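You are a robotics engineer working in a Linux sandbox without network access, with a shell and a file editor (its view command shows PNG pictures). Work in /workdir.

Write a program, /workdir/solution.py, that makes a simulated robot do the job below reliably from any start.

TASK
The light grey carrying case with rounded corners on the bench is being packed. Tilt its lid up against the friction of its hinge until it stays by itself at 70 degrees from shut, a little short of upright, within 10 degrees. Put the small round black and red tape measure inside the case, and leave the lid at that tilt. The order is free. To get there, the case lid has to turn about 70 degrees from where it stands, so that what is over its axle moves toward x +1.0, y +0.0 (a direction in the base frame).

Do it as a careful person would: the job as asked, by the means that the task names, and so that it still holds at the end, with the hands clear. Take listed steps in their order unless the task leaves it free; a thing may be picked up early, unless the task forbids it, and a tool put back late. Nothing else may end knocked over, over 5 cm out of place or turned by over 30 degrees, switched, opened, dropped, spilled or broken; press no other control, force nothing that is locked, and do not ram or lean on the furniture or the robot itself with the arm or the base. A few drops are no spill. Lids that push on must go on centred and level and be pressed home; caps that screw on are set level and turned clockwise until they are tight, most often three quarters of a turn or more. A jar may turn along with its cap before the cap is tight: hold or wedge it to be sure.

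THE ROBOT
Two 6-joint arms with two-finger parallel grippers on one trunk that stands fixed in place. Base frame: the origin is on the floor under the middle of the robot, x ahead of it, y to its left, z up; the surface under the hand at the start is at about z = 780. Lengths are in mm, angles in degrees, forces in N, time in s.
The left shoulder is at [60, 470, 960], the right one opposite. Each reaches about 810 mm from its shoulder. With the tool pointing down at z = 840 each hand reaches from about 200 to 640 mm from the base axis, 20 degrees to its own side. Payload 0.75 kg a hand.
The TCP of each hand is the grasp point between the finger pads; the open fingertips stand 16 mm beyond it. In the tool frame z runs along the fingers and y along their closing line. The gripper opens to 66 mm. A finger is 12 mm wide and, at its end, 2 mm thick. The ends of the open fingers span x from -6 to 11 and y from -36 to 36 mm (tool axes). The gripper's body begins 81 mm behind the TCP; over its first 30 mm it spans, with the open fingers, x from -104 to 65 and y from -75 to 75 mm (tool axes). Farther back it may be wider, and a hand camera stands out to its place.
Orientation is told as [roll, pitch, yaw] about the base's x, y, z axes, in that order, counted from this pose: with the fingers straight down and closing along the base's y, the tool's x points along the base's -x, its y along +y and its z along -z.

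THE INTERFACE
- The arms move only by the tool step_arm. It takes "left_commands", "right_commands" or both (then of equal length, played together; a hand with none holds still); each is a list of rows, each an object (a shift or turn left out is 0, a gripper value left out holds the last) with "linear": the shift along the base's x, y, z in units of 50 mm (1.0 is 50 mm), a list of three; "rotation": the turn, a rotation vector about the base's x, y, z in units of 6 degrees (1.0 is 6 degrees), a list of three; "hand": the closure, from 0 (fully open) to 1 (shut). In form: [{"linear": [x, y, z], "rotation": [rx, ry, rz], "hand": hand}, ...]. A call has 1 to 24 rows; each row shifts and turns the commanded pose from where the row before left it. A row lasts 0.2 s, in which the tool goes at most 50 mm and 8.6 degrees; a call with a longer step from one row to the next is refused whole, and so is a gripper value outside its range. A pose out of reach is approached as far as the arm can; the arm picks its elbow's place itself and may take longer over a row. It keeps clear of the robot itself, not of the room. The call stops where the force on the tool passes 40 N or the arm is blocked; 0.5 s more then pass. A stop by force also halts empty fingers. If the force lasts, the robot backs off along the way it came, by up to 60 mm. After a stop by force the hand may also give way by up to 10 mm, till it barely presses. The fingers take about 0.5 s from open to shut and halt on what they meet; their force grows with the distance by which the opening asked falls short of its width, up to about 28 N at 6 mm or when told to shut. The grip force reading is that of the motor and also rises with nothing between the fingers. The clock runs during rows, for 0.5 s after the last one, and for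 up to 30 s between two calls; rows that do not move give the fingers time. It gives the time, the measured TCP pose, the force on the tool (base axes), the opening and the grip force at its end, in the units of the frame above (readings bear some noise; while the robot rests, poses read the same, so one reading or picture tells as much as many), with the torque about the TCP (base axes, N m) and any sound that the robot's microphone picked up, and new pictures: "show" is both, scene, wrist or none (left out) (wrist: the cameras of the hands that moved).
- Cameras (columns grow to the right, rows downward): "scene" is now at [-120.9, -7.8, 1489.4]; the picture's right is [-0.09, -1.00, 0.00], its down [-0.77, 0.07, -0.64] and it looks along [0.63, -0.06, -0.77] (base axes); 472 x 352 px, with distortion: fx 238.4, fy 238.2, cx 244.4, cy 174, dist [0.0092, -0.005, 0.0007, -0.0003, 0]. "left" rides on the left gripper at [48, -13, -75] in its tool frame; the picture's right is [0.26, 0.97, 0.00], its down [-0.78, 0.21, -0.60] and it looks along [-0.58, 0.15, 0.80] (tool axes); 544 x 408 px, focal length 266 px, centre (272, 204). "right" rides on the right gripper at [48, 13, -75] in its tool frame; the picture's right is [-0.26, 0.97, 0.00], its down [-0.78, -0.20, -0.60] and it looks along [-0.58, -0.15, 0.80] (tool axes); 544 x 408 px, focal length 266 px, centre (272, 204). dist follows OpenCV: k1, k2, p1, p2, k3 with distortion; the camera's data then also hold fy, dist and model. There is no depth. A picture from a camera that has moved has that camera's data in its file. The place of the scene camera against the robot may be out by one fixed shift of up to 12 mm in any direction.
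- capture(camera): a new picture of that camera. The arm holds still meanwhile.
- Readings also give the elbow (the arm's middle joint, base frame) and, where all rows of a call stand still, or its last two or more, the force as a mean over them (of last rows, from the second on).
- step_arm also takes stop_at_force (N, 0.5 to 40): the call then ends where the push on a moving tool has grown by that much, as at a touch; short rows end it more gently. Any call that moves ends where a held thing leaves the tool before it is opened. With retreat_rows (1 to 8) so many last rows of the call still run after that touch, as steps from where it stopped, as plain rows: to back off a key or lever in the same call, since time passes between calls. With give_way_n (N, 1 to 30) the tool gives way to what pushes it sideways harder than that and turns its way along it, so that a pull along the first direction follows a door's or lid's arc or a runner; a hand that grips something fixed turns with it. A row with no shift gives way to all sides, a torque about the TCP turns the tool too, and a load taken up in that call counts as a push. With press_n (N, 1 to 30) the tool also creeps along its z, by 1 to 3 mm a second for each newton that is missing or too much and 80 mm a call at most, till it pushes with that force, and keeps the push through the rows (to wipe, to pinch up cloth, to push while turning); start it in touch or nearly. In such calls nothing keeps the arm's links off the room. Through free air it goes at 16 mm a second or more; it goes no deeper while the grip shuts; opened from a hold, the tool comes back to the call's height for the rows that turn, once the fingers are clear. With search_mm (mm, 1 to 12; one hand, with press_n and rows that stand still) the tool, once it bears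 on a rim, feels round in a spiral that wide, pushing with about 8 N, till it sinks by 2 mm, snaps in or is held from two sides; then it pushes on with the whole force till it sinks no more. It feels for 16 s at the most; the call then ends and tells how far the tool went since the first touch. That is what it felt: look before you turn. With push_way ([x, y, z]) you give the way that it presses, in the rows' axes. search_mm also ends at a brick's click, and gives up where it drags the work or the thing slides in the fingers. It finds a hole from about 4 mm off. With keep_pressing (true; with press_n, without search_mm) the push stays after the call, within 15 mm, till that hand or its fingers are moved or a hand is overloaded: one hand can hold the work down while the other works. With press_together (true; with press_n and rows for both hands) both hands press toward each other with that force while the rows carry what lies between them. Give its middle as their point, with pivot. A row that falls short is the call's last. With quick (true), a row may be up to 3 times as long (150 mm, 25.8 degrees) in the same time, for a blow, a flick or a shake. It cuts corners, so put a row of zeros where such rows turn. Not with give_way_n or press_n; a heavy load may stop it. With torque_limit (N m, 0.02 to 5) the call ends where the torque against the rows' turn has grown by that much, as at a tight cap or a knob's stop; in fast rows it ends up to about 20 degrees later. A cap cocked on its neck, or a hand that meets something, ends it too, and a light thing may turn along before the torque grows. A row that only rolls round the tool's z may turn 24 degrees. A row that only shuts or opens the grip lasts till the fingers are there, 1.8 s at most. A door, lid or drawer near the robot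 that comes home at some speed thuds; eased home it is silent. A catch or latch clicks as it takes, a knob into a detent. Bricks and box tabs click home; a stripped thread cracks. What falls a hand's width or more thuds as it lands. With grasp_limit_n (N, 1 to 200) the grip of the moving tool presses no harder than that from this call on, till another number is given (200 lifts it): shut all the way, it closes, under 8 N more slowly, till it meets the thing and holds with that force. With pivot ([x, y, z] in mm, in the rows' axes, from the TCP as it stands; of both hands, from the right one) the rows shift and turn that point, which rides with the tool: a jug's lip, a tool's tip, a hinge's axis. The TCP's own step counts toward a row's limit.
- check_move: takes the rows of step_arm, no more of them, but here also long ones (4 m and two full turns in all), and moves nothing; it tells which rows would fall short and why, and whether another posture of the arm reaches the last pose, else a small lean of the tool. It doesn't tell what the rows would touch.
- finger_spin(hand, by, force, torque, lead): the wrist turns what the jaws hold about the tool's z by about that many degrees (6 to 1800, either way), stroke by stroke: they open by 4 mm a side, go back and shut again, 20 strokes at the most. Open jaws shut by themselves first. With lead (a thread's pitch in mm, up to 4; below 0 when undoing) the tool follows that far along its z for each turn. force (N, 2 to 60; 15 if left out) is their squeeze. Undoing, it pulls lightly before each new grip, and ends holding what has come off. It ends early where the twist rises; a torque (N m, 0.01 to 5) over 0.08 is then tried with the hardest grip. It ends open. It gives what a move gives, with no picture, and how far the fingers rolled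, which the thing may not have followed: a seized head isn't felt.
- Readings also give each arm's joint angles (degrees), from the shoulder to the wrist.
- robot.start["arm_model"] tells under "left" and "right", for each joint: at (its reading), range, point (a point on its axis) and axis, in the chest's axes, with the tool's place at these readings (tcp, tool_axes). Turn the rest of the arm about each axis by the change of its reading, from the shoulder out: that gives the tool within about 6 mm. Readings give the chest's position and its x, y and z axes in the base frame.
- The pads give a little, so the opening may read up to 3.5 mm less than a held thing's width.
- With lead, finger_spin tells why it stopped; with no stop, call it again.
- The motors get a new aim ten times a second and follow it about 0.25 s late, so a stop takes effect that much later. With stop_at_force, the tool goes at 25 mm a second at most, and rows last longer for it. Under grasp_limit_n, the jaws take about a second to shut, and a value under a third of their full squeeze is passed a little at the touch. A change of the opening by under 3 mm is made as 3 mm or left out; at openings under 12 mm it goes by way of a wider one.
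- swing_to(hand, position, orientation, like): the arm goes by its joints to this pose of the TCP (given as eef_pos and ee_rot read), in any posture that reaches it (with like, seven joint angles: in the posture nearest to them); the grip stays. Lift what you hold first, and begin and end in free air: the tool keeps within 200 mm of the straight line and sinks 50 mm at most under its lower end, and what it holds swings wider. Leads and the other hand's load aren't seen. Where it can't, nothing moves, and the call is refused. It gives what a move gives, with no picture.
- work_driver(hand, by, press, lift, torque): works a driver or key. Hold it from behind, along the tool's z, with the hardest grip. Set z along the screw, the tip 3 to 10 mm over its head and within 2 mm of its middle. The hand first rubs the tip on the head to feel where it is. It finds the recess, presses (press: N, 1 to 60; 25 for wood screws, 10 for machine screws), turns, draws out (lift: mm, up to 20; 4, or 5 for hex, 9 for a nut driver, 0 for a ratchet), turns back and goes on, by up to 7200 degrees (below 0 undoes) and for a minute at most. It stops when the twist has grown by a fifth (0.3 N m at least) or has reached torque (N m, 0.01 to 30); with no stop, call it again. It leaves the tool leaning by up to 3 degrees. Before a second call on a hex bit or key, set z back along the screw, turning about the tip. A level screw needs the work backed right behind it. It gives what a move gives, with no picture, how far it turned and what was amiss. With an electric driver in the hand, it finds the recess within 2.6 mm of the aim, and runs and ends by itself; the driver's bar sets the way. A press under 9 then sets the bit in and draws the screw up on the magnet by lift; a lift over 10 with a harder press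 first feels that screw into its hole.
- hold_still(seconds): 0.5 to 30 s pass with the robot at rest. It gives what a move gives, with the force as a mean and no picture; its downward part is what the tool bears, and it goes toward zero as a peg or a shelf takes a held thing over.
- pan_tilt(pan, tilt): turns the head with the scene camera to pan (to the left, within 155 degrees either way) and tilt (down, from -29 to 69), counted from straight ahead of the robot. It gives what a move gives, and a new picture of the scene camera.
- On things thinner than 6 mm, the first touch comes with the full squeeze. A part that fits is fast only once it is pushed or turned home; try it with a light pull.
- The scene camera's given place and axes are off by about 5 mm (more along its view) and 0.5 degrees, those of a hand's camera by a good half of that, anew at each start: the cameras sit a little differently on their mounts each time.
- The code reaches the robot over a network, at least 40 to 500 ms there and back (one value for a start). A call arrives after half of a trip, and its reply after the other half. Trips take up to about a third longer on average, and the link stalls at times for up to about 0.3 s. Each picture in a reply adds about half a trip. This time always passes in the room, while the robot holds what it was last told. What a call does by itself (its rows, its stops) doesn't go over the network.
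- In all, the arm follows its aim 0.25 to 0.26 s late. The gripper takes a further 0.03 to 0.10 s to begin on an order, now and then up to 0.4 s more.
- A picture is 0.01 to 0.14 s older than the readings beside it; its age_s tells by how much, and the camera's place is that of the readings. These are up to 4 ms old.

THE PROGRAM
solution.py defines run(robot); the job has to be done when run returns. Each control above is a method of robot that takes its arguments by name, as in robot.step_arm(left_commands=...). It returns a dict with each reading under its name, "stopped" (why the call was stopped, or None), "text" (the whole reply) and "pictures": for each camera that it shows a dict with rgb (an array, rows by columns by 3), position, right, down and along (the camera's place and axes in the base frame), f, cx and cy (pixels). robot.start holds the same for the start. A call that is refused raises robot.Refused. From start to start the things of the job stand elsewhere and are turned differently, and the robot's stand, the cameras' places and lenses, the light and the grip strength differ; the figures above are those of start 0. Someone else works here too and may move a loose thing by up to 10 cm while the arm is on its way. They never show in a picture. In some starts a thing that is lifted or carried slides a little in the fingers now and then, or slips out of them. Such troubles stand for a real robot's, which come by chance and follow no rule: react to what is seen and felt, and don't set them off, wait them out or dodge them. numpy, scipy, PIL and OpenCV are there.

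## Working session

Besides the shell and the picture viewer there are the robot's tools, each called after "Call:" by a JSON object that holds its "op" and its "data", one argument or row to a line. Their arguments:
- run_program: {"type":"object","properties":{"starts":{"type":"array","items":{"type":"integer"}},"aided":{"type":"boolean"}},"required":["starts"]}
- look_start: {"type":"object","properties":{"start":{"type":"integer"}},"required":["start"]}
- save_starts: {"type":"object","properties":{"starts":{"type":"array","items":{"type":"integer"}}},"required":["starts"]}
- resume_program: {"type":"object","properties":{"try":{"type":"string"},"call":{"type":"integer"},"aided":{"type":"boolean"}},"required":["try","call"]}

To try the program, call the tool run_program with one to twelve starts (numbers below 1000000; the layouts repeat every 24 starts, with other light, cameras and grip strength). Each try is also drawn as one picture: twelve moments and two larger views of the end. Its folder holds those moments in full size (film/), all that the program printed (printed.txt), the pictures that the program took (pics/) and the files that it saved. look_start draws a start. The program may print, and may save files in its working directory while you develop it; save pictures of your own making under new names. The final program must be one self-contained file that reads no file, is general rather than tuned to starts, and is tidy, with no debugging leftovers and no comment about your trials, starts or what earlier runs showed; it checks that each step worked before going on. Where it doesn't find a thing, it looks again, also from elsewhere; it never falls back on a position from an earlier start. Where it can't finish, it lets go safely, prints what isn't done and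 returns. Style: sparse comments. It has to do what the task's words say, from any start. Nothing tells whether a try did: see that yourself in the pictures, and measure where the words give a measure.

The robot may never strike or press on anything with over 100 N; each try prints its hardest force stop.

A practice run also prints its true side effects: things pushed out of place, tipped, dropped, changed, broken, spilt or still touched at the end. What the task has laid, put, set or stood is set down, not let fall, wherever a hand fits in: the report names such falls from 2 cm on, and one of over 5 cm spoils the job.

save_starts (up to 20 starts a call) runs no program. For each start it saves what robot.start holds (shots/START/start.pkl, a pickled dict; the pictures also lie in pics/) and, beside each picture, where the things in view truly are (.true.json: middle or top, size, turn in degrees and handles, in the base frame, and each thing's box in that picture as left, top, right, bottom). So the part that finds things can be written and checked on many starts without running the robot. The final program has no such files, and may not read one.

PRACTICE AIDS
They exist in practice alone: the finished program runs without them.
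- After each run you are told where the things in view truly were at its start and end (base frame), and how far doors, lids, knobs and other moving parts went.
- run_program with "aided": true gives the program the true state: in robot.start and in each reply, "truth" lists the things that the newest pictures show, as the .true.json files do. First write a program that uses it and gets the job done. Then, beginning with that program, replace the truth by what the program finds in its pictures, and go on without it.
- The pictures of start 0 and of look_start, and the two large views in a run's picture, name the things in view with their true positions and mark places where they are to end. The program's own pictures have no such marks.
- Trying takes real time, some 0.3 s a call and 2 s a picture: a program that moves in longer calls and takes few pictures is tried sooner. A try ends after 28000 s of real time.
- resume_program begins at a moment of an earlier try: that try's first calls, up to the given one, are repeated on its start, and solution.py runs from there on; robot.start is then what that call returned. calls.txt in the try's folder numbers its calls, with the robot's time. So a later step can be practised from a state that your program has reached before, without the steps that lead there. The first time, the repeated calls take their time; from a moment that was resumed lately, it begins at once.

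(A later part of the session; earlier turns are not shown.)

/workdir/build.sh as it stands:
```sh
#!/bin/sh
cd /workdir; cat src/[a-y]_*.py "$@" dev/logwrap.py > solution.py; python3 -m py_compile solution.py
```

```bash
cd /workdir; cat src/e_job.py; cat dev/logwrap.py; cat dev/off.py
```

```text
# ---------------------------------------------------------------- the job

GOAL = 70.0
HOOK = np.array([-1.4, 0, 16])
# The fingertips' way under the lip: angle about the hinge, distance from it, and the hand's pitch.
LIFT = ((0, 222, -60), (3, 219, -62), (7, 216, -70), (12, 212, -78), (20, 207, -78), (30, 202, -75), (45, 202, -70),
        (58, 202, -66), (66, 202, -64), (GOAL + 4, 202, -62))
GRIP_HEIGHT, GRIP_LEAN = 10.0, -8.0
CARRY_HEIGHT = RIM + 60


def levelled(case):
    return pose(apply(case, (0, 0, RIM)) - (0, 0, RIM), (0, 0, yaw_of(case)))


def at_lid(case, yaw, angle, radius, pitch, height=-6.7):
    """The tool's pose with its fingertips `radius` from the hinge and `height` over the plane of a lid at this angle."""
    return case @ tool_pose(apply(lid_frame(angle), HINGE + [-radius, 0, height]), (0, pitch, yaw)) @ pose(-HOOK)


def at_tape(tape, back, height):
    """The tool's pose with its fingertips behind the tape measure's middle and over its underside."""
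    return tape @ tool_pose((-back, 0, height), (0, GRIP_LEAN, 0)) @ pose(-TIP)


class Job:
    def __init__(self, robot):
        self.robot = robot
        self.left, self.right = Arm(robot, "left"), Arm(robot, "right")
        self.scene = self.case = self.taken = self.held = self.picked_at = None
        self.angle, self.packed = 0.0, False

    def park(self, arm):
        side = 1 if arm is self.left else -1
        goal = tool_pose((300, 400 * side, 1150), (0, 0, -15 * side))
        if norm(arm.pose[:3, 3] - goal[:3, 3]) > 100:
            arm.go(goal)

    def prepare(self):
        for arm in (self.left, self.right):
            self.park(arm)
            if arm.calibrate(self.robot.start["pictures"][arm.side]):
                continue
            for pitch in (-15, -35, 10):
                arm.go(tool_pose(arm.pose[:3, 3], (0, pitch, 0)))
                if arm.calibrate(self.robot.capture(camera=arm.side)["pictures"][arm.side]):
                    break

    def survey(self):
        """Finds the case and its lid's angle with the head's camera."""
        for pan, tilt in ((0, 48), (-14, 42), (14, 54), (-28, 50)):
            self.scene = View(self.robot.pan_tilt(pan=pan, tilt=tilt)["pictures"]["scene"])
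            found = []
            for angle in (0.0, GOAL):
                case, fit = find_case(self.scene, angle)
                for _ in range(2):
                    angle, score = lid_angle(self.scene, case)
                    case, fit = refine_case(self.scene, levelled(case), angle, 5, 0.5)
                note("survey", case[:3, 3], yaw_of(case), angle, score, fit.share())
                if fit.share() > 0.5:
                    found.append((score + fit.share(), levelled(case), angle))
            if found:
                _, self.case, self.angle = max(found, key=lambda f: f[0])
                return
        raise Trouble("the case is not to be seen")

    def see_case(self, arm, view, shift, aim=1.0, trust=1.0):
        """Finds the case in a hand's picture. As it stands level, it also shows how the hand is truly turned."""
        case, fit = refine_case(view, self.case, self.angle, shift, aim, (0, 0, 0.5), trust)
        note("case", case[:3, 3], turn_between(self.case, case), fit.share(), fit.seen.sum(), arm.skew[3:])
        if fit.share() < 0.55:
            raise Trouble("the case is not where it was")
        fix = arm.correct(turn_between(case, self.case))
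        view.frame, self.case = fix @ view.frame, levelled(fix @ case)

    def see_lid(self, view):
        shares = {angle: refine_case(view, self.case, angle, 1.5, 0.5)[1].share() for angle in self.angle + np.arange(-6, 7, 1.5)}
        self.angle = max(shares, key=shares.get)
        note("lid", self.angle, [round(float(f), 2) for f in shares.values()])

    # ------------------------------------------------------------ the lid

    def lift_lid(self):
        """Hooks the shut lid under its lip and tilts it up."""
        ways = [(arm, yaw) for arm, yaw in ((self.right, 12), (self.right, 25), (self.left, -12), (self.left, -25))
                if arm.reaches(*(at_lid(self.case, yaw, *step) for step in LIFT))]
        if not ways:
            raise Trouble("the lid is out of reach")
        arm, yaw = ways[0]
        angle = 0.0
        try:
            arm.go(at_lid(self.case, yaw, 0, 312, -40, 70))
            self.see_case(arm, arm.look(), 10, 3.5)
            for radius, speed, within, shift in ((277, 30, None, 4), (242, 15, 1.5, 2), (234, 6, 1.5, 2)):
                arm.go(at_lid(self.case, yaw, 0, radius, -60), speed, within)
                self.see_case(arm, arm.look(), shift, shift / 3)
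                note("hook", apply(inv(self.case) @ arm.pose, HOOK))
            arm.grip(0.92)
            for angle, radius, pitch in LIFT:
                arm.go(at_lid(self.case, yaw, angle, radius, pitch), 4 if angle < 15 else 10, free=False)
        finally:
            if angle > 60:
                arm.go(at_lid(self.case, yaw, 58, 227, -62, -20), 10)
            elif arm.width < 50:
                arm.go(at_lid(self.case, yaw, angle, 280, -60), 10)
            arm.grip(0)
            arm.go(self.case @ tool_pose((-170, -5 * yaw, 300), (0, -30, yaw)))
            self.park(arm)

    # ------------------------------------------------------------ the tape measure

    def inspect(self):
        """Looks into the open case: is the tape measure there, and where is there room?"""
        arm, views, self.packed = self.left, [], False
        for at, yaw, shift in (((-115, 188, 220), -50, 10), ((-64, 112, 168), -70, 3)):
            arm.go(self.case @ tool_pose(at, (0, -10, yaw)))
            view = arm.look()
            self.see_case(arm, view, shift, shift / 3)
            if not views:
                self.see_lid(view)
                self.see_case(arm, view, 2)
            views.append((view, self.case))
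            tape = find_tape(view, apply(self.case, (0, 0, FLOOR)), 130)
            if tape is not None and outside_by((inv(self.case) @ tape)[:3, 3]) < -TAPE_HALF:
                note("inside", (inv(self.case) @ tape)[:3, 3])
                self.packed = True
                return
        self.taken = np.concatenate(contents(views))
        note("contents", [len(c) for c in contents(views)])

    def spot_tape(self):
        """The tape measure's pose on the bench, as the left hand sees it."""
        places = [(x, y, BENCH) for x, y in ((390, 160), (380, 280), (340, 30), (510, 220), (480, 350), (330, -90))]
        seen = find_tape(self.scene, np.array([400, 100, BENCH]), 280)
        for place in ([] if seen is None else [(*seen[:2, 3], BENCH)]) + places:
            self.left.go(tool_pose(np.add(place, (-60, 60, 170)), (0, 0, -45)))
            tape = find_tape(self.left.look(), np.array(place), 140)
            note("spot", np.array(place), None if tape is None else tape[:3, 3])
            if tape is not None:
                return tape
        raise Trouble("the tape measure is not to be seen")

    def best_side(self, tape):
        """The tape measure's frame, turned so that x is the best way for the fingers to slide onto it."""
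        choices = []
        for turn in (0, 90, 180, 270):
            turned = tape @ pose(turn=(0, 0, turn))
            poses = [at_tape(turned, 34, 110), at_tape(turned, 34, GRIP_HEIGHT), at_tape(turned, 9, GRIP_HEIGHT)]
            twist = abs(wrap(yaw_of(turned) + 30))
            clear = min(room(apply(inv(self.case) @ T, HAND), self.angle).min() for T in poses)
            if twist < 135 and clear > 2 and self.left.reaches(*poses):
                choices.append((min(clear, 15) - 0.03 * twist - (6 if turn % 180 else 0), turned))
        if not choices:
            raise Trouble("the fingers find no room at the tape measure")
        return max(choices, key=lambda c: c[0])[1]

    def see_tape(self, tape, shift, view=None, turn=(1, 1, 6)):
        tape, fit = refine_tape(view or self.left.look(), tape, shift, 0.7, turn)
        note("tape", tape[:3, 3], "tip", apply(inv(tape) @ self.left.pose, TIP),
             turn_between(at_tape(np.eye(4), 0, 0), inv(tape) @ self.left.pose), fit.share())
        if fit.share() < 0.6:
            raise Trouble("the tape measure is not where it was")
        return tape

    def pick(self):
        """The tape measure is as wide as the jaws open, so they come down behind its middle and slide onto it."""
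        arm = self.left
        tape = self.best_side(self.spot_tape())
        arm.go(at_tape(tape, 25, 110))
        tape = self.see_tape(tape, 6)
        for back, height, speed, within in ((34, 45, 15, 1.5), (34, GRIP_HEIGHT, 8, 1.5), (22, GRIP_HEIGHT, 4, 1.0)):
            arm.go(at_tape(tape, back, height), speed, within, 3)
            tape = self.see_tape(tape, 2.5)
        for _ in range(3):
            arm.go(at_tape(tape, 9, GRIP_HEIGHT), 4)
            tape = self.see_tape(tape, 3)
            if apply(inv(tape) @ arm.pose, TIP)[0] > -14.5:
                break
        self.picked_at = arm.pose
        self.held = inv(arm.pose) @ tape
        arm.grip(1)
        self.carry(shifted(arm.pose, (0, 0, 20)), 8)
        self.see_held()

    def carry(self, goal, speed=20.0, **options):
        try:
            self.left.go(goal, speed, **options)
        finally:
            if self.left.width < 50:
                self.held = None
        if self.held is None:
            raise Trouble("the tape measure is not in the hand")

    def see_held(self):
        """Finds how the tape measure sits in the hand; gives the picture with it masked."""
        arm = self.left
        view = arm.look()
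        tape = self.see_tape(arm.pose @ self.held, 4, view, (6, 6, 6))
        self.held = inv(arm.pose) @ tape
        outline = view.project(apply(tape, TAPE * [1.15, 1.15, 1.3]))
        cv2.fillConvexPoly(view.blind, cv2.convexHull(outline.astype(np.int32)), 1)
        return view

    def gate(self, tool):
        """A pose off the case's near left corner, turned like `tool` (the case's frame)."""
        return self.case @ shifted(tool, np.array([-120, 190, CARRY_HEIGHT]) - tool[:3, 3])

    def put_in(self):
        arm = self.left
        spot, down = best_place(arm, self.case, self.angle, self.taken, self.held)
        self.carry(shifted(arm.pose, (0, 0, max(self.case[2, 3] + CARRY_HEIGHT - arm.pose[2, 3], 0))))
        self.carry(self.gate(hover_over(down)))
        self.see_case(arm, self.see_held(), 4, 1, 15)
        self.carry(self.case @ hover_over(set_on(spot, down, self.held)))
        self.see_case(arm, self.see_held(), 3, 0.7, 20)
        spot, down = best_place(arm, self.case, self.angle, self.taken, self.held)
        note("place", spot, Rotation.from_matrix(down[:3, :3] @ np.diag([-1, 1, -1])).as_euler("xyz", degrees=True), arm.stretch(self.case @ down))
        self.carry(self.case @ hover_over(down), 10)
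        self.carry(self.case @ hover_over(down, 0.42), 10, within=2.5, tries=2)
        self.see_held()
        down = set_on(spot, down, self.held)
        self.carry(self.case @ hover_over(down, 0.12), 8, within=2.5, tries=2)
        self.carry(self.case @ shifted(down, (0, 0, -2)), 4, free=False)
        note("down", (inv(self.case) @ arm.pose)[:3, 3] - down[:3, 3])
        self.let_go()
        arm.go(self.case @ hover_over(backed_out(down), 0.4), 8)
        arm.go(self.case @ hover_over(backed_out(down), 1.3), 15)
        arm.go(self.gate(hover_over(down)))

    def let_go(self):
        arm = self.left
        self.held = None
        arm.grip(0)
        arm.go(shifted(backed_out(arm.pose), (0, 0, -3)), 4, free=False)

    def withdraw(self):
        """Lifts the left hand clear of the bench and the case."""
        arm = self.left
        height = BENCH + CARRY_HEIGHT
        if arm.pose[2, 3] < height - 20:
            arm.go(shifted(arm.pose, (0, 0, height - arm.pose[2, 3])), 15)
        if self.held is None:
            if arm.closure > 0.1:
                arm.grip(0)
            self.park(arm)

    def advance(self):
        """Looks how things stand and does the next step; True once nothing is left to do."""
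        self.survey()
        if self.angle == 0:
            self.lift_lid()
            return False
        self.inspect()
        if not self.packed:
            if self.held is None:
                self.pick()
            self.put_in()
        self.withdraw()
        return self.packed


def run(robot):
    job = Job(robot)
    job.prepare()
    for _ in range(7):
        try:
            if job.advance():
                print(f"Done: the tape measure is in the case and the lid stands at {job.angle:.0f} degrees.")
                return
        except Trouble as trouble:
            print("Looking again:", trouble)
            job.withdraw()

# ---- development only
import pickle
np.set_printoptions(precision=1,suppress=True,linewidth=200)
LOG=[];TRUTH={};FULL=open('full.txt','w')
def note(*a):
    t=' '.join(str(round(float(x),2)) if isinstance(x,(float,np.floating)) else str(x) for x in a)
    print('[%d]'%(len(LOG)-1),t,file=FULL,flush=True)
_print=print
def print(*a,**k):
    _print(*a,**k)
    if 'file' not in k: _print('>>>',*a,file=FULL,flush=True)
class Logged:
    def __init__(s,r):
        s.r=r;s.start=r.start;s.Refused=r.Refused;LOG.append(('start',r.start));s.upd(r.start)
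    def upd(s,r):
        for t in r.get('truth') or []:
            if 'centre' not in t: continue
            o=TRUTH.get(t['name']);TRUTH[t['name']]=t
            if t['name'] in('tape measure','grey carrying case','case lid'):
                key=lambda t:(t.get('centre'),t.get('yaw'),t.get('tilt'),t.get('now'))
                if o is None or key(o)!=key(t): note('   TRUE',t['name'],*key(t))
    def __getattr__(s,n):
        def f(**k):
            L=getattr(s.r,n)(**k);LOG.append(((n,k),L))
            for side in('left','right'):
                if side+'_commands' in k or k.get('hand')==side:
                    note('    t',L.get('time'),side[0],L.get(side+'_eef_pos'),L.get(side+'_ee_rot'),'F',L.get(side+'_contact_force'),'w',L.get(side+'_width'),L.get(side+'_grip_force'),'q',[round(L[side+'_joint angles'][i]) for i in JOINTS],L['stopped'] or '',[l for l in L['text'].split('\n') if not l.startswith(('left_','right_','time','chest','head','left joints','right joints'))] or '')
            s.upd(L)
            return L
        return f
_run=run
def run(robot):
    try: _run(Logged(robot))
    finally: pickle.dump(LOG,open('log.pkl','wb'))
import pickle,glob,json
exec(''.join(open(f).read()+'\n' for f in sorted(glob.glob('/workdir/src/[a-y]_*.py'))))
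np.set_printoptions(precision=1,suppress=True,linewidth=200)
class Fake:
    def __init__(s,n): s.start=pickle.load(open(f'/workdir/shots/{n}/start.pkl','rb'))
def truth(n): return {t['name']:t for t in json.load(open(f'/workdir/shots/{n}/pics/000_scene.true.json'))['things']}
def views(run):
    """(side, View, tool pose, truth, reply) for each picture of a logged run."""
    L=pickle.load(open(f'/workdir/runs/{run}/log.pkl','rb'));st=L[0][1];out=[];last=st;mount={};T={}
    for s in('left','right'):
        m=inv(tool_pose(st[s+'_eef_pos'],st[s+'_ee_rot']))@View(st['pictures'][s]).frame
        c=calibrate_camera(st['pictures'][s],m);mount[s]=m if c is None else c
    for k,(tag,r) in enumerate(L):
        if 'left_eef_pos' in r: last=r
        for t in r.get('truth') or []: T={**T,t['name']:t}
        for c,p in (r.get('pictures') or {}).items():
            if c=='scene': out.append((c,View(p),None,T,k));continue
            P=tool_pose(last[c+'_eef_pos'],last[c+'_ee_rot']);v=View(p,P@mount[c]);v.blind=finger_mask(v,P,last[c+'_width'])
            out.append((c,v,P,T,k))
    return out
def gam(im,g=.6): return (255*(im/255.)**g).astype(np.uint8)
def plane(v,o,ex,ey,w,h,res):
    gx,gy=np.meshgrid(np.arange(-w/2,w/2,res),np.arange(-h/2,h/2,res))
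    uv=v.project(np.array(o)+gx[...,None]*np.array(ex)+gy[...,None]*np.array(ey)).astype(np.float32)
    return cv2.remap(v.rgb,uv[...,0],uv[...,1],cv2.INTER_CUBIC)
def show(v,uv=None,ok=None,s=2,g=.7,flip=True):
    im=cv2.resize(gam(v.rgb[...,::-1],g),None,fx=s,fy=s,interpolation=cv2.INTER_CUBIC)
    if uv is not None:
        for i,p in enumerate(uv):
            if np.abs(p).max()<2000: cv2.circle(im,tuple(int(16*((x+.5)*s-.5)) for x in p),int(16*.6*s),(0,255,0) if ok is None or ok[i] else (0,0,255),-1,cv2.LINE_AA,4)
    return im[::-1,::-1].copy() if flip else im
def sheet(ims,cols,f='/workdir/dev/m0.png'):
    h=max(i.shape[0] for i in ims);w=max(i.shape[1] for i in ims)
    ims=[cv2.copyMakeBorder(i,0,h-i.shape[0],0,w-i.shape[1],0) for i in ims]
    while len(ims)%cols: ims.append(np.zeros_like(ims[0]))
    cv2.imwrite(f,np.vstack([np.hstack(ims[i:i+cols]) for i in range(0,len(ims),cols)]))
import re
def notes(run,tag):
    """call index -> numbers of that note"""
    out={}
    for l in open(f'/workdir/runs/{run}/full.txt'):
        m=re.match(r'\[(\d+)\] '+tag+' (.*)',l)
        if m: out[int(m[1])]=[float(x) for x in re.findall(r'-?\d+\.?\d*',m[2].replace('float64',''))]
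    return out
```

```bash
cd /workdir; ./build.sh; cat dev/summ.py; wc -l solution.py
```

```text
import pickle,json,numpy as np,cv2,sys
ims=[]
for s in range(40):
    d=pickle.load(open(f'shots/{s}/start.pkl','rb'))
    T={}
    for c in ['scene','left','right']:
        for t in json.load(open(f'shots/{s}/pics/000_{c}.true.json'))['things']: T[t['name']]=t
    l=T.get('case lid',{});c=T.get('grey carrying case',{});t=T.get('tape measure',{})
    print(s,'lid',l.get('centre'),l.get('handles'),l.get('pivot'),l.get('axis'),l.get('now'),'| case',c.get('centre'),c.get('size'),c.get('yaw'),'| tape',t.get('centre'),t.get('size'),t.get('yaw'),t.get('foot_top_z'))
    print('    ',d['left_eef_pos'],d['right_eef_pos'],d['chest position'],d['chest axes'][0],d['head pan, tilt'],d['pictures']['scene']['position'],d['pictures']['scene']['f'],d['pictures']['scene']['rgb'].shape,d['pictures']['left']['f'])
    ims.append(d['pictures']['scene']['rgb'])
for k in range(2):
    rows=[np.hstack([cv2.resize(i,(472,352)) for i in ims[k*12+r*3:k*12+r*3+3]]) for r in range(4)]
    cv2.imwrite(f'dev/m{k}.png',np.vstack(rows)[:,:,::-1])
1091 solution.py
```

Call:
{"op": "run_program", "data": {
  "starts": [2,4,6,11,14,15],
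  "aided": true
}}

```text
start 2: the program ran to its end; ended at 144 s after 69 calls; force stops 0; side effects: none; picture: runs/013_start2/film.png
truly, at the start (base frame, mm): case lid middle [492.0, -90.0, 894.0], turned to -0.0 degrees (shut 0.0, open 105.0); tape measure middle [394.0, 144.0, 796.0], turned 116.0 degrees; regulator lead middle [370.0, 407.0, 782.0]; receiver module middle [371.0, 368.0, 784.0], turned 120.0 degrees; antistatic bag middle [431.0, 540.0, 786.0], turned 180.0 degrees; antistatic bag middle [460.0, 497.0, 788.0], turned 180.0 degrees; voltage regulator middle [447.0, 376.0, 784.0], turned 160.0 degrees; grey carrying case middle [483.0, -90.0, 824.0], turned 0.0 degrees; receiver lead middle [365.0, 302.0, 782.0]
truly, at the end (base frame, mm): case lid middle [599.0, -89.0, 982.0], turned to 71.4 degrees (shut 0.0, open 105.0); tape measure middle [472.0, -31.0, 801.0], turned -173.0 degrees; grey carrying case top [498.0, -89.0, 786.0], turned 0.0 degrees; receiver module middle [371.0, 368.0, 784.0], turned 120.0 degrees; regulator lead middle [370.0, 407.0, 782.0]; receiver lead middle [365.0, 302.0, 782.0]; voltage regulator middle [447.0, 376.0, 784.0], turned 160.0 degrees; three-way socket wrench middle [439.0, 316.0, 788.0], turned 112.0 degrees; silver hex driver middle [462.0, 234.0, 790.0], turned -14.0 degrees; antistatic bag middle [460.0, 497.0, 788.0], turned 180.0 degrees; antistatic bag middle [431.0, 540.0, 786.0], turned 180.0 degrees; battery strap middle [337.0, 197.0, 781.0], its own corners [[380.0, 179.0, 781.0], [305.0, 229.0, 781.0], [295.0, 218.0, 779.0], [370.0, 167.0, 781.0]], 100% lying open
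truly, parts that move: case lid turns from 0 (shut) to 105 (open) degrees: -0 at the start, -0 to 71.4 on the way, 71.4 at the end
Done: the tape measure is in the case and the lid stands at 72 degrees.

start 4: the program ran to its end; ended at 427 s after 157 calls; force stops 0; side effects: tape measure on the floor; tape measure was dropped, not set down; tape measure was let fall 112 cm into its place; picture: runs/013_start4/film.png
truly, at the start (base frame, mm): case lid middle [492.0, -40.0, 894.0], turned to -0.0 degrees (shut 0.0, open 105.0); tape measure middle [359.0, 186.0, 796.0], turned 129.0 degrees; battery strap middle [338.0, 246.0, 781.0], its own corners [[381.0, 227.0, 781.0], [307.0, 279.0, 781.0], [296.0, 267.0, 779.0], [371.0, 215.0, 780.0]], 100% lying open; grey carrying case middle [483.0, -40.0, 824.0], turned 0.0 degrees
truly, at the end (base frame, mm): case lid middle [595.0, -39.0, 982.0], turned to 69.7 degrees (shut 0.0, open 105.0); grey carrying case top [498.0, -37.0, 786.0], turned -1.0 degrees; receiver module middle [371.0, 418.0, 784.0], turned 120.0 degrees; receiver lead middle [365.0, 352.0, 782.0]; regulator lead middle [370.0, 457.0, 782.0]; three-way socket wrench middle [439.0, 366.0, 788.0], turned 112.0 degrees; silver hex driver middle [462.0, 284.0, 790.0], turned -14.0 degrees; voltage regulator middle [447.0, 426.0, 784.0], turned 160.0 degrees; battery strap middle [338.0, 246.0, 781.0], its own corners [[381.0, 227.0, 781.0], [307.0, 279.0, 781.0], [296.0, 267.0, 779.0], [371.0, 215.0, 781.0]], 100% lying open; antistatic bag middle [460.0, 547.0, 788.0], turned 180.0 degrees; antistatic bag middle [431.0, 590.0, 786.0], turned 180.0 degrees
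truly, parts that move: case lid turns from 0 (shut) to 105 (open) degrees: -0 at the start, -0 to 69.8 on the way, 69.7 at the end
Looking again: the tape measure is not to be seen
Looking again: the tape measure is not to be seen
Looking again: the tape measure is not to be seen
Looking again: the tape measure is not to be seen
Looking again: the tape measure is not to be seen

start 6: the program ran to its end; ended at 178 s after 67 calls; force stops 0; side effects: none; picture: runs/013_start6/film.png
truly, at the start (base frame, mm): case lid middle [492.0, -90.0, 894.0], turned to -0.0 degrees (shut 0.0, open 105.0); tape measure middle [421.0, 126.0, 796.0], turned -76.0 degrees; regulator lead middle [370.0, 407.0, 782.0]; receiver module middle [371.0, 368.0, 784.0], turned 120.0 degrees; antistatic bag middle [431.0, 540.0, 786.0], turned 180.0 degrees; antistatic bag middle [460.0, 497.0, 788.0], turned 180.0 degrees; grey carrying case middle [483.0, -90.0, 824.0], turned 0.0 degrees; voltage regulator middle [447.0, 376.0, 784.0], turned 160.0 degrees; receiver lead middle [365.0, 302.0, 782.0]
truly, at the end (base frame, mm): case lid middle [599.0, -89.0, 982.0], turned to 72.0 degrees (shut 0.0, open 105.0); tape measure middle [468.0, -29.0, 801.0], turned -2.0 degrees; grey carrying case top [497.0, -88.0, 786.0], turned -1.0 degrees; receiver module middle [371.0, 368.0, 784.0], turned 120.0 degrees; regulator lead middle [370.0, 407.0, 782.0]; receiver lead middle [365.0, 302.0, 782.0]; voltage regulator middle [447.0, 376.0, 784.0], turned 160.0 degrees; three-way socket wrench middle [439.0, 316.0, 788.0], turned 112.0 degrees; antistatic bag middle [460.0, 497.0, 788.0], turned 180.0 degrees; silver hex driver middle [462.0, 234.0,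 790.0], turned -14.0 degrees; antistatic bag middle [431.0, 540.0, 786.0], turned 180.0 degrees; battery strap middle [338.0, 196.0, 781.0], its own corners [[381.0, 177.0, 781.0], [306.0, 229.0, 781.0], [296.0, 217.0, 779.0], [371.0, 165.0, 781.0]], 100% lying open
truly, parts that move: case lid turns from 0 (shut) to 105 (open) degrees: -0 at the start, -0 to 72 on the way, 72 at the end
Done: the tape measure is in the case and the lid stands at 73 degrees.

start 11: the program ran to its end; ended at 163 s after 73 calls; force stops 0; side effects: none; picture: runs/013_start11/film.png
truly, at the start (base frame, mm): case lid middle [542.0, -40.0, 894.0], turned to -0.0 degrees (shut 0.0, open 105.0); tape measure middle [436.0, 166.0, 795.0], turned -92.0 degrees; battery strap middle [388.0, 246.0, 781.0], its own corners [[431.0, 227.0, 781.0], [356.0, 279.0, 781.0], [346.0, 267.0, 779.0], [421.0, 215.0, 781.0]], 100% lying open
truly, at the end (base frame, mm): case lid middle [647.0, -38.0, 982.0], turned to 70.1 degrees (shut 0.0, open 105.0); tape measure middle [523.0, 22.0, 801.0], turned -7.0 degrees; grey carrying case top [549.0, -36.0, 786.0], turned -2.0 degrees; receiver module middle [420.0, 418.0, 784.0], turned 120.0 degrees; receiver lead middle [414.0, 352.0, 782.0]; regulator lead middle [420.0, 458.0, 782.0]; battery strap middle [388.0, 246.0, 781.0], its own corners [[431.0, 227.0, 781.0], [356.0, 279.0, 781.0], [346.0, 267.0, 779.0], [421.0, 215.0, 781.0]], 100% lying open; silver hex driver middle [512.0, 285.0, 790.0], turned -14.0 degrees; three-way socket wrench middle [489.0, 366.0, 788.0], turned 112.0 degrees; antistatic bag middle [510.0, 547.0, 788.0], turned 180.0 degrees
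truly, parts that move: case lid turns from 0 (shut) to 105 (open) degrees: -0 at the start, -0 to 70.1 on the way, 70.1 at the end
Done: the tape measure is in the case and the lid stands at 70 degrees.

start 14: the program ran to its end; ended at 146 s after 69 calls; force stops 0; side effects: none; picture: runs/013_start14/film.png
truly, at the start (base frame, mm): case lid middle [492.0, -40.0, 894.0], turned to -0.0 degrees (shut 0.0, open 105.0); tape measure middle [354.0, 175.0, 795.0], turned -63.0 degrees; regulator lead middle [370.0, 458.0, 782.0]; receiver module middle [370.0, 418.0, 784.0], turned 120.0 degrees; receiver lead middle [364.0, 352.0, 782.0]; voltage regulator middle [447.0, 426.0, 784.0], turned 160.0 degrees; antistatic bag middle [460.0, 547.0, 788.0], turned 180.0 degrees; three-way socket wrench middle [439.0, 366.0, 788.0], turned 112.0 degrees; antistatic bag middle [431.0, 590.0, 786.0], turned 180.0 degrees; silver hex driver middle [462.0, 285.0, 790.0], turned -14.0 degrees
truly, at the end (base frame, mm): case lid middle [595.0, -39.0, 982.0], turned to 70.5 degrees (shut 0.0, open 105.0); tape measure middle [467.0, 24.0, 801.0], turned -1.0 degrees; grey carrying case top [496.0, -38.0, 786.0], turned -1.0 degrees; receiver module middle [370.0, 418.0, 784.0], turned 120.0 degrees; receiver lead middle [364.0, 352.0, 782.0]; regulator lead middle [370.0, 458.0, 782.0]; three-way socket wrench middle [439.0, 366.0, 788.0], turned 112.0 degrees; silver hex driver middle [462.0, 285.0, 790.0], turned -14.0 degrees; voltage regulator middle [447.0, 426.0, 784.0], turned 160.0 degrees; battery strap middle [338.0, 246.0, 781.0], its own corners [[381.0, 227.0, 781.0], [306.0, 279.0, 781.0], [296.0, 267.0, 779.0], [371.0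, 215.0, 781.0]], 100% lying open; servo lead middle [473.0, 353.0, 782.0]; antistatic bag middle [460.0, 547.0, 788.0], turned 180.0 degrees; antistatic bag middle [431.0, 590.0, 786.0], turned 180.0 degrees; rubber bung middle [479.0, 232.0, 784.0], turned -180.0 degrees
truly, parts that move: case lid turns from 0 (shut) to 105 (open) degrees: -0 at the start, -0 to 70.5 on the way, 70.5 at the end
Done: the tape measure is in the case and the lid stands at 71 degrees.

start 15: the program ran to its end; ended at 158 s after 73 calls; force stops 0; side effects: none; picture: runs/013_start15/film.png
truly, at the start (base frame, mm): case lid middle [492.0, -90.0, 894.0], turned to -0.0 degrees (shut 0.0, open 105.0); tape measure middle [386.0, 143.0, 796.0], turned 28.0 degrees; regulator lead middle [370.0, 407.0, 782.0]; receiver module middle [371.0, 368.0, 784.0], turned 120.0 degrees; antistatic bag middle [431.0, 540.0, 786.0], turned 180.0 degrees; antistatic bag middle [460.0, 497.0, 788.0], turned 180.0 degrees; voltage regulator middle [447.0, 376.0, 784.0], turned 160.0 degrees; grey carrying case middle [483.0, -90.0, 824.0], turned 0.0 degrees; receiver lead middle [365.0, 302.0, 782.0]
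truly, at the end (base frame, mm): case lid middle [599.0, -88.0, 982.0], turned to 70.0 degrees (shut 0.0, open 105.0); tape measure middle [476.0, -18.0, 801.0], turned -10.0 degrees; grey carrying case top [502.0, -84.0, 786.0], turned -2.0 degrees; receiver module middle [371.0, 368.0, 784.0], turned 120.0 degrees; regulator lead middle [370.0, 407.0, 782.0]; receiver lead middle [365.0, 302.0, 782.0]; voltage regulator middle [447.0, 376.0, 784.0], turned 160.0 degrees; three-way socket wrench middle [439.0, 316.0, 788.0], turned 112.0 degrees; antistatic bag middle [460.0, 497.0, 788.0], turned 180.0 degrees; silver hex driver middle [462.0, 234.0, 790.0], turned -14.0 degrees; antistatic bag middle [431.0, 540.0, 786.0], turned 180.0 degrees; battery strap middle [339.0, 197.0, 781.0], its own corners [[381.0, 177.0, 781.0], [308.0, 230.0, 781.0], [297.0, 218.0, 779.0], [371.0, 166.0, 781.0]], 100% lying open
truly, parts that move: case lid turns from 0 (shut) to 105 (open) degrees: -0 at the start, -0 to 70 on the way, 70 at the end
Done: the tape measure is in the case and the lid stands at 70 degrees.
```

```bash
cd /workdir; cut -c1-220 runs/013_start4/full.txt | sed -n 1,150p
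```

```text
[0]    TRUE case lid [492.0, -40.0, 894.0] None None -0.0
[0]    TRUE tape measure [359.0, 186.0, 796.0] 129.0 1 None
[0]    TRUE grey carrying case [483.0, -40.0, 824.0] 0.0 0 None
[1]     t 2.9 l [298.8, 403.2, 1154.2] [-1.0, 0.2, -14.8] F [11.3, -4.4, 10.3] w 65.9 0.0 q [15, -18, 91, 1, 108, 0]  
[2]     t 6.0 r [299.1, -403.0, 1154.4] [0.8, 0.0, 14.8] F [11.5, 4.2, 10.3] w 65.9 0.1 q [15, -18, 91, 1, 108, 0]  
[3] survey [497.6 -41.9 775.8] -0.0 0.0 0.41 0.76
[3] survey [530.3 -39.6 771.2] 0.12 40.0 0.34 0.46
[4]     t 21.0 r [273.8, -44.7, 936.6] [0.1, -39.2, 13.6] F [-2.5, -12.9, 1.5] w 65.9 0.1 q [77, 16, 102, -46, 52, 89]  
[5] case [514.  -64.2 786.5] [-3.7 -1.5 -1. ] 0.88 389 [0. 0. 0.]
[6]     t 23.9 r [329.7, -61.4, 865.3] [-9.8, -61.9, 19.6] F [-0.6, 1.8, 5.1] w 65.9 0.1 q [76, 30, 110, -87, 55, 129]  
[7] case [511.2 -49.2 781.6] [ 0.2 -0.3 -0. ] 0.83 405 [ 0.8 -3.6  1.2]
[7] hook [-168.5  -14.5   69.5]
[8]     t 26.3 r [366.4, -54.2, 870.8] [-8.3, -62.4, 18.2] F [-5.6, -12.4, 4.8] w 65.9 0.1 q [71, 32, 106, -90, 52, 126]  
[9]     t 27.5 r [368.4, -48.5, 876.4] [-6.0, -62.7, 15.7] F [-1.2, -6.5, -3.4] w 65.9 0.1 q [71, 32, 105, -89, 52, 126]  
[10] case [509.1 -51.1 779.7] [-0.   0.4 -0.1] 0.82 415 [ 1.1 -3.8  0.9]
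[10] hook [-128.4    1.1   81.5]
[11]     t 29.8 r [375.6, -50.5, 876.6] [-6.2, -62.5, 15.9] F [-3.6, -6.2, -0.7] w 65.9 0.0 q [70, 32, 104, -89, 51, 125]  
[12] case [510.1 -49.5 780.9] [ 0.  -0.2 -0. ] 0.85 414 [ 0.7 -3.6  1.1]
[12] hook [-121.2   -2.3   82. ]
[13]     t 32.6 r [376.4, -48.9, 876.9] [-5.7, -62.4, 15.8] F [-1.7, -3.1, -2.3] w 4.8 0.1 q [70, 32, 104, -89, 51, 125]  
[14]     t 34.2 r [385.9, -47.8, 875.8] [-5.4, -62.4, 15.4] F [-8.5, -15.3, 4.7] w 5.1 0.3 q [69, 32, 103, -90, 50, 125]  
[15]     t 36.3 r [385.9, -49.4, 878.1] [-6.4, -63.6, 16.3] F [0.8, 7.6, -10.8] w 4.5 0.1 q [69, 32, 104, -91, 51, 126]  
[15]    TRUE case lid [493.0, -40.0, 896.0] None None 0.7
[16]     t 38.8 r [385.3, -50.6, 892.6] [-9.6, -72.0, 20.0] F [-3.5, 0.5, 3.8] w 5.1 0.1 q [70, 33, 106, -100, 57, 134]  
[16]    TRUE case lid [495.0, -40.0, 901.0] None None 3.7
[16]    TRUE grey carrying case [484.0, -40.0, 824.0] 0.0 0 None
[17]     t 41.4 r [392.4, -45.4, 915.7] [-11.7, -80.8, 22.1] F [-8.6, -9.2, 4.3] w 5.1 0.0 q [70, 34, 105, -108, 64, 139]  
[17]    TRUE case lid [501.0, -39.0, 913.0] None None 10.0
[17]    TRUE grey carrying case [485.0, -39.0, 824.0] 0.0 0 None
[18]     t 43.5 r [403.4, -44.6, 941.1] [-14.3, -80.4, 25.0] F [-9.1, -3.3, -9.3] w 5.1 0.4 q [69, 31, 104, -107, 61, 134]  
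[18]    TRUE case lid [508.0, -39.0, 927.0] None None 17.8
[18]    TRUE grey carrying case [486.0, -39.0, 824.0] 0.0 0 None
[19]     t 45.6 r [421.2, -43.5, 975.9] [-10.2, -77.9, 21.2] F [-8.0, -1.1, -7.5] w 4.8 0.3 q [66, 27, 101, -102, 56, 126]  
[19]    TRUE case lid [523.0, -37.0, 944.0] None None 28.0
[19]    TRUE grey carrying case [488.0, -37.0, 824.0] -1.0 0 None
[20]     t 47.9 r [453.4, -45.9, 1017.7] [-7.8, -71.8, 18.1] F [-6.4, -0.3, -5.7] w 4.8 0.0 q [62, 23, 93, -88, 49, 107]  
[20]    TRUE case lid [544.0, -38.0, 963.0] None None 42.4
[20]    TRUE grey carrying case [488.0, -36.0, 824.0] -1.0 0 None
[21]     t 50.2 r [492.5, -51.8, 1040.3] [-7.0, -66.2, 16.3] F [-10.5, -14.2, -2.0] w 5.1 0.0 q [57, 24, 83, -73, 46, 88]  
[21]    TRUE case lid [567.0, -38.0, 974.0] None None 55.0
[22]     t 52.1 r [515.9, -52.5, 1051.3] [-6.7, -63.2, 16.0] F [-12.3, -16.5, -3.5] w 5.1 0.1 q [54, 26, 75, -64, 46, 77]  
[22]    TRUE case lid [581.0, -38.0, 979.0] None None 62.4
[23]     t 53.9 r [540.9, -53.3, 1058.4] [-6.2, -60.3, 15.4] F [-14.3, -17.1, -6.0] w 5.1 0.4 q [52, 30, 67, -55, 47, 66]  
[23]    TRUE case lid [595.0, -39.0, 982.0] None None 69.8
[24]     t 56.8 r [466.7, -54.7, 1044.4] [-7.2, -60.3, 16.3] F [12.3, 16.5, -1.5] w 4.8 0.0 q [59, 22, 83, -63, 49, 80]  
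[25]     t 58.8 r [466.0, -54.8, 1044.7] [-7.5, -60.5, 16.5] F [7.4, 11.6, -3.0] w 65.9 0.1 q [59, 22, 83, -64, 49, 80]  
[26]     t 61.0 r [331.3, -107.2, 1087.3] [-3.8, -29.1, 13.6] F [2.8, 1.9, -6.8] w 65.9 0.0 q [64, 7, 81, -25, 77, 54]  
[27]     t 64.3 r [283.3, -399.1, 1159.8] [0.0, 3.4, 15.0] F [1.1, 0.9, -8.9] w 65.9 0.0 q [18, -18, 90, 0, 112, 2]  
[28] survey [488.6 -37.  788.6] -4.8 69.0 0.34 0.48
[28] survey [503.  -38.  774.1] -1.08 70.0 0.5 0.79
[29]     t 79.0 l [380.9, 148.4, 985.1] [-1.3, -9.3, -51.2] F [-10.0, 11.1, -2.1] w 65.9 0.0 q [44, 14, 87, 3, 70, -8]  
[30] case [494.5 -28.4 763.6] [ 4.6 -2.  -5.4] 0.83 543 [0. 0. 0.]
[30] lid 70.0 [0.61, 0.62, 0.66, 0.76, 0.84, 0.78, 0.75, 0.66, 0.63]
[30] case [503.5 -34.3 773.2] [ 0.1  0.1 -0. ] 0.82 542 [ 4.  -1.9  4.6]
[31]     t 84.6 l [437.5, 77.4, 937.6] [1.6, -5.9, -76.4] F [-16.7, 17.3, -4.1] w 65.9 0.1 q [46, 36, 59, 2, 78, -31]  
[32] case [501.7 -35.3 774. ] [-0.  -0.  -0.2] 0.83 402 [ 4.  -2.1  4.6]
[32] contents [289, 0]
[33]     t 91.0 l [301.3, 243.2, 958.8] [3.8, 1.6, -51.1] F [10.5, -11.7, -1.9] w 65.9 0.0 q [46, -1, 111, -4, 71, -4]  
[34] spot [357.7 183.9 780. ] [364.4 192.4 777.6]
[35]     t 94.7 l [346.2, 211.8, 904.5] [3.3, -4.5, -57.4] F [-10.4, 7.7, 0.8] w 65.9 0.0 q [43, 9, 110, -2, 56, -13]  
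[36] tape [364.  191.7 776.8] tip [-28.1   0.6 109.9] [-0.4  0.8  0.2] 0.97
[37]     t 97.4 l [338.4, 216.2, 838.0] [3.0, -5.3, -58.3] F [1.4, -1.5, 6.8] w 65.9 0.1 q [43, 14, 117, -2, 42, -14]  
[38]     t 98.8 l [340.7, 213.5, 840.4] [2.9, -5.1, -58.4] F [-7.3, 7.9, 2.6] w 65.9 0.0 q [43, 15, 116, -2, 44, -14]  
[39] tape [364.3 192.  777.1] tip [-33.3  -1.1  45.5] [-0.5  0.   0. ] 0.98
[40]     t 101.5 l [339.1, 213.5, 805.2] [2.7, -5.4, -59.0] F [1.7, -1.9, 7.0] w 65.9 0.0 q [43, 19, 118, -2, 37, -14]  
[41] tape [364.5 192.4 777.1] tip [-34.   -1.6  10.4] [-0.5 -0.1 -0.4] 0.88
[42]     t 104.0 l [346.8, 204.8, 802.9] [2.7, -5.5, -59.2] F [-9.3, 10.5, 2.6] w 65.9 0.1 q [43, 21, 115, -2, 38, -14]  
[43]     t 105.4 l [347.4, 203.8, 804.2] [3.1, -5.2, -59.0] F [-0.9, 2.2, -10.2] w 65.9 0.1 q [44, 21, 115, -2, 38, -13]  
[44]     t 106.7 l [348.9, 205.0, 804.5] [3.1, -5.2, -58.7] F [8.6, -9.7, -7.0] w 65.9 0.1 q [43, 21, 115, -3, 38, -13]  
[45] tape [364.3 192.1 776.9] tip [-21.4   0.6   9.7] [-0.1 -0.1  0.1] 0.91
[46]     t 109.4 l [356.9, 196.2, 803.5] [3.1, -5.2, -58.8] F [-10.1, 10.5, 3.6] w 65.9 0.0 q [44, 23, 112, -3, 39, -13]  
[46]    TRUE tape measure [363.0, 184.0, 796.0] 131.0 0 None
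[47]    TRUE tape measure [363.0, 184.0, 796.0] 131.0 1 None
[47] tape [367.6 189.8 776.9] tip [-13.4   0.2   8.8] [ 0.  -0.  -1.7] 0.8
[48]     t 111.9 l [357.2, 195.7, 803.5] [3.1, -5.2, -58.7] F [-8.2, 9.0, 4.4] w 65.3 18.7 q [44, 23, 112, -3, 39, -13]  
[48]    TRUE tape measure [363.0, 183.0, 796.0] 131.0 1 None
[49]     t 113.7 l [357.0, 196.3, 820.5] [3.0, -4.7, -58.8] F [-1.0, -0.1, -13.3] w 65.3 19.2 q [44, 21, 111, -2, 43, -14]  
[49]    TRUE tape measure [362.0, 184.0, 813.0] 130.0 1 None
[50] tape [367.1 189.2 793.8] tip [-13.6   0.5   8.9] [ 0.3  0.4 -1.9] 0.72
[51]     t 118.5 l [360.7, 197.6, 924.1] [3.9, -4.3, -57.2] F [1.3, -1.1, -11.7] w 65.3 19.0 q [44, 10, 103, -3, 61, -12]  
[51]    TRUE tape measure [364.0, 184.0, 917.0] 131.0 1 None
[52]     t 121.3 l [385.8, 155.7, 922.8] [-0.6, -17.4, -7.3] F [-8.0, 9.8, 1.2] w 65.3 19.4 q [49, 14, 100, -14, 53, 48]  
[52]    TRUE tape measure [394.0, 152.0, 916.0] -179.0 9 None
[53] tape [399.8 155.  897.1] tip [-13.    0.2   8.6] [-0.4 -0.5 -1.4] 0.93
[53] case [504.3 -33.4 774.4] [ 0.1 -0.1  0. ] 0.78 254 [ 4.  -2.   4.7]
[54]     t 124.7 l [451.5, 23.0, 909.8] [-0.5, -17.0, -6.3] F [-16.1, 22.4, -5.6] w 65.3 19.3 q [53, 45, 51, -12, 72, 49]  
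[54]    TRUE tape measure [460.0, 20.0, 903.0] -179.0 9 None
[55] tape [463.1  21.  883.4] tip [-12.9   0.2   8.6] [-0.4 -0.5 -1.6] 0.84
[55] case [500.6 -35.2 774.2] [-0.   0.2 -0.2] 0.91 182 [ 4.2 -2.   4.6]
[55] place [-33.  54.   6.] [-6. -8.  0.] 575.78
[56]     t 128.3 l [449.9, 21.7, 912.2] [-0.4, -16.8, -6.4] F [-15.0, 21.2, -3.9] w 65.3 19.3 q [53, 45, 51, -12, 73, 49]  
[56]    TRUE tape measure [458.0, 19.0, 906.0] -179.0 8 None
[57]     t 130.5 l [452.8, 19.8, 855.7] [-0.7, -12.7, -6.7] F [-14.8, 17.0, 0.2] w 65.3 19.3 q [52, 50, 50, -9, 70, 47]  
[57]    TRUE tape measure [461.0, 16.0, 849.0] -180.0 6 None
[58]     t 131.8 l [455.2, 20.9, 853.8] [-0.5, -12.7, -7.2] F [-15.1, 19.8, -0.2] w 65.3 19.3 q [52, 51, 50, -9, 70, 46]  
[58]    TRUE tape measure [463.0, 17.0, 847.0] 180.0 6 None
[59] tape [465.6  18.9 827.1] tip [-12.9   0.2   8.4] [-0.3 -0.7 -1.7] 0.88
[60]     t 134.3 l [458.7, 21.5, 823.9] [-1.0, -10.6, -7.5] F [-11.4, 13.1, 1.8] w 65.3 18.7 q [50, 54, 49, -7, 69, 45]  
[60]    TRUE tape measure [467.0, 18.0, 817.0] 180.0 5 None
[61]     t 136.2 l [458.8, 20.4, 811.7] [-0.9, -10.0, -8.0] F [-17.7, 19.9, 4.6] w 65.3 19.4 q [50, 56, 48, -6, 68, 44]  
[61]    TRUE tape measure [467.0, 17.0, 804.0] 179.0 5 None
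[61] down [-0.7 -0.2  1.1]
[62]     t 137.8 l [459.5, 19.6, 811.6] [-1.2, -9.9, -8.0] F [-16.8, 18.2, 4.5] w 65.9 0.0 q [50, 56, 48, -6, 68, 44]  
[62]    TRUE tape measure [468.0, 16.0, 803.0] -180.0 3 None
[63]     t 139.8 l [454.1, 20.2, 810.8] [-1.3, -10.1, -8.4] F [21.8, -23.7, -3.4] w 65.9 0.0 q [51, 55, 50, -6, 67, 44]  
[63]    TRUE case lid [595.0, -39.0, 982.0] None None 69.7
[63]    TRUE tape measure [463.0, 16.0, 803.0] 180.0 3 None
[64]     t 142.1 l [448.7, 20.0, 848.6] [-0.6, -12.5, -7.4] F [19.5, -23.0, -6.9] w 65.9 0.2 q [52, 50, 52, -9, 69, 47]  
[64]    TRUE tape measure [457.0, 16.0, 840.0] 180.0 3 None
[65]     t 144.5 l [439.8, 19.9, 949.1] [-0.7, -19.2, -5.9] F [1.7, -1.7, -10.5] w 65.9 0.0 q [54, 41, 51, -14, 75, 50]  
[65]    TRUE tape measure [449.0, 17.0, 941.0] -179.0 5 None
[66]     t 146.6 l [388.7, 153.4, 933.9] [-0.3, -16.9, -8.2] F [12.1, -15.5, -2.4] w 65.9 0.2 q [48, 14, 98, -13, 56, 46]  
[66]    TRUE tape measure [398.0, 149.0, 926.0] 179.0 3 None
[67]     t 150.1 l [295.0, 402.4, 1164.9] [3.2, 0.8, -18.2] F [2.1, -2.0, -9.0] w 65.9 0.0 q [19, -18, 88, -3, 110, -1]  
[67]    TRUE tape measure [303.0, 394.0, 868.0] -174.0 58 None
[68]    TRUE tape measure [203.0, 442.0, 15.0] 180.0 0 None
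[68] survey [501.5 -37.7 775.7] -0.98 70.0 0.49 0.74
[68] survey [503.4 -37.9 773.9] -1.08 70.0 0.5 0.76
[69]     t 162.0 l [386.5, 148.6, 986.5] [3.2, -6.3, -57.6] F [-10.1, 11.7, -1.7] w 65.9 0.0 q [45, 16, 84, -2, 74, -12]  
[70] case [504.4 -34.  774.1] [0.1 0.  0.2] 0.82 455 [ 3.9 -2.1  4.9]
[70] lid 70.0 [0.66, 0.68, 0.72, 0.75, 0.82, 0.78, 0.77, 0.75, 0.73]
[70] case [504.  -34.6 774.4] [-0.  0.  0.] 0.82 454 [ 4.  -2.1  4.7]
[71]     t 167.3 l [443.4, 79.3, 940.3] [3.0, -5.9, -76.2] F [-17.9, 16.7, -4.5] w 65.9 0.1 q [45, 36, 59, 0, 78, -31]  
[72] case [501.9 -35.4 774.4] [-0.1  0.  -0. ] 0.85 415 [ 4.  -2.1  4.7]
[72] contents [247, 97]
[73]     t 173.2 l [332.7, 219.7, 961.6] [3.8, 1.2, -51.1] F [11.5, -12.3, -1.0] w 65.9 0.1 q [45, 5, 102, -4, 73, -5]  
[74] spot [390. 160. 780.] None
[75]     t 177.1 l [315.8, 342.3, 956.3] [2.6, 3.1, -51.2] F [12.9, -8.7, 0.5] w 65.9 0.1 q [29, -9, 120, -4, 70, -21]  
[76] spot [380. 280. 780.] None
[77]     t 181.8 l [280.6, 86.5, 939.4] [4.4, 2.1, -50.1] F [-7.7, 15.8, -2.9] w 65.9 0.0 q [62, 21, 84, -4, 78, 13]  
[78] spot [340.  30. 780.] None
[79]     t 186.5 l [448.6, 283.0, 953.1] [2.5, 3.9, -50.6] F [-14.7, 7.4, -3.4] w 65.9 0.0 q [28, 18, 86, -4, 78, -22]  
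[80] spot [510. 220. 780.] None
[81]     t 190.8 l [415.8, 409.6, 959.7] [1.8, 3.5, -51.2] F [15.3, -3.9, 1.0] w 65.9 0.0 q [12, 4, 104, -4, 73, -38]  
[82] spot [480. 350. 780.] None
[83]     t 197.2 l [273.6, -34.3, 941.4] [4.5, 0.4, -48.8] F [-10.0, 28.2, -6.3] w 65.9 0.0 q [69, 45, 43, -4, 94, 20]  
[84] spot [330. -90. 780.] None
>>> Looking again: the tape measure is not to be seen
[85]     t 203.5 l [295.9, 403.7, 1165.0] [3.8, 0.9, -18.5] F [3.2, -2.0, -7.5] w 65.9 0.0 q [19, -18, 88, -4, 110, -1]  
[86] survey [501.  -37.6 776.2] -0.72 70.0 0.48 0.73
[86] survey [503.8 -38.  773.7] -1.01 70.0 0.5 0.75
[87]     t 216.9 l [394.3, 144.3, 994.8] [4.1, -7.8, -57.2] F [-11.9, 12.0, -3.6] w 65.9 0.1 q [45, 16, 82, -2, 74, -11]  
[88] case [503.8 -34.8 774.6] [-0.  -0.1 -0.1] 0.81 448 [ 3.9 -2.1  4.7]
[88] lid 70.0 [0.61, 0.64, 0.67, 0.72, 0.81, 0.75, 0.72, 0.69, 0.67]
[88] case [503.8 -34.7 774.4] [-0.  0.  0.] 0.81 448 [ 3.9 -2.1  4.8]
[89]     t 222.6 l [442.3, 80.4, 940.1] [3.1, -6.0, -76.3] F [-15.8, 16.6, -4.1] w 65.9 0.0 q [45, 36, 60, 0, 78, -31]  
[90] case [502.3 -34.9 774.5] [ 0.1  0.1 -0. ] 0.85 412 [ 3.9 -2.1  4.8]
[90] contents [290, 78]
[91]     t 228.4 l [333.0, 219.0, 961.7] [3.7, 1.2, -51.3] F [11.6, -11.9, -0.1] w 65.9 0.0 q [45, 6, 102, -4, 73, -6]  
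[92] spot [390. 160. 780.] None
```

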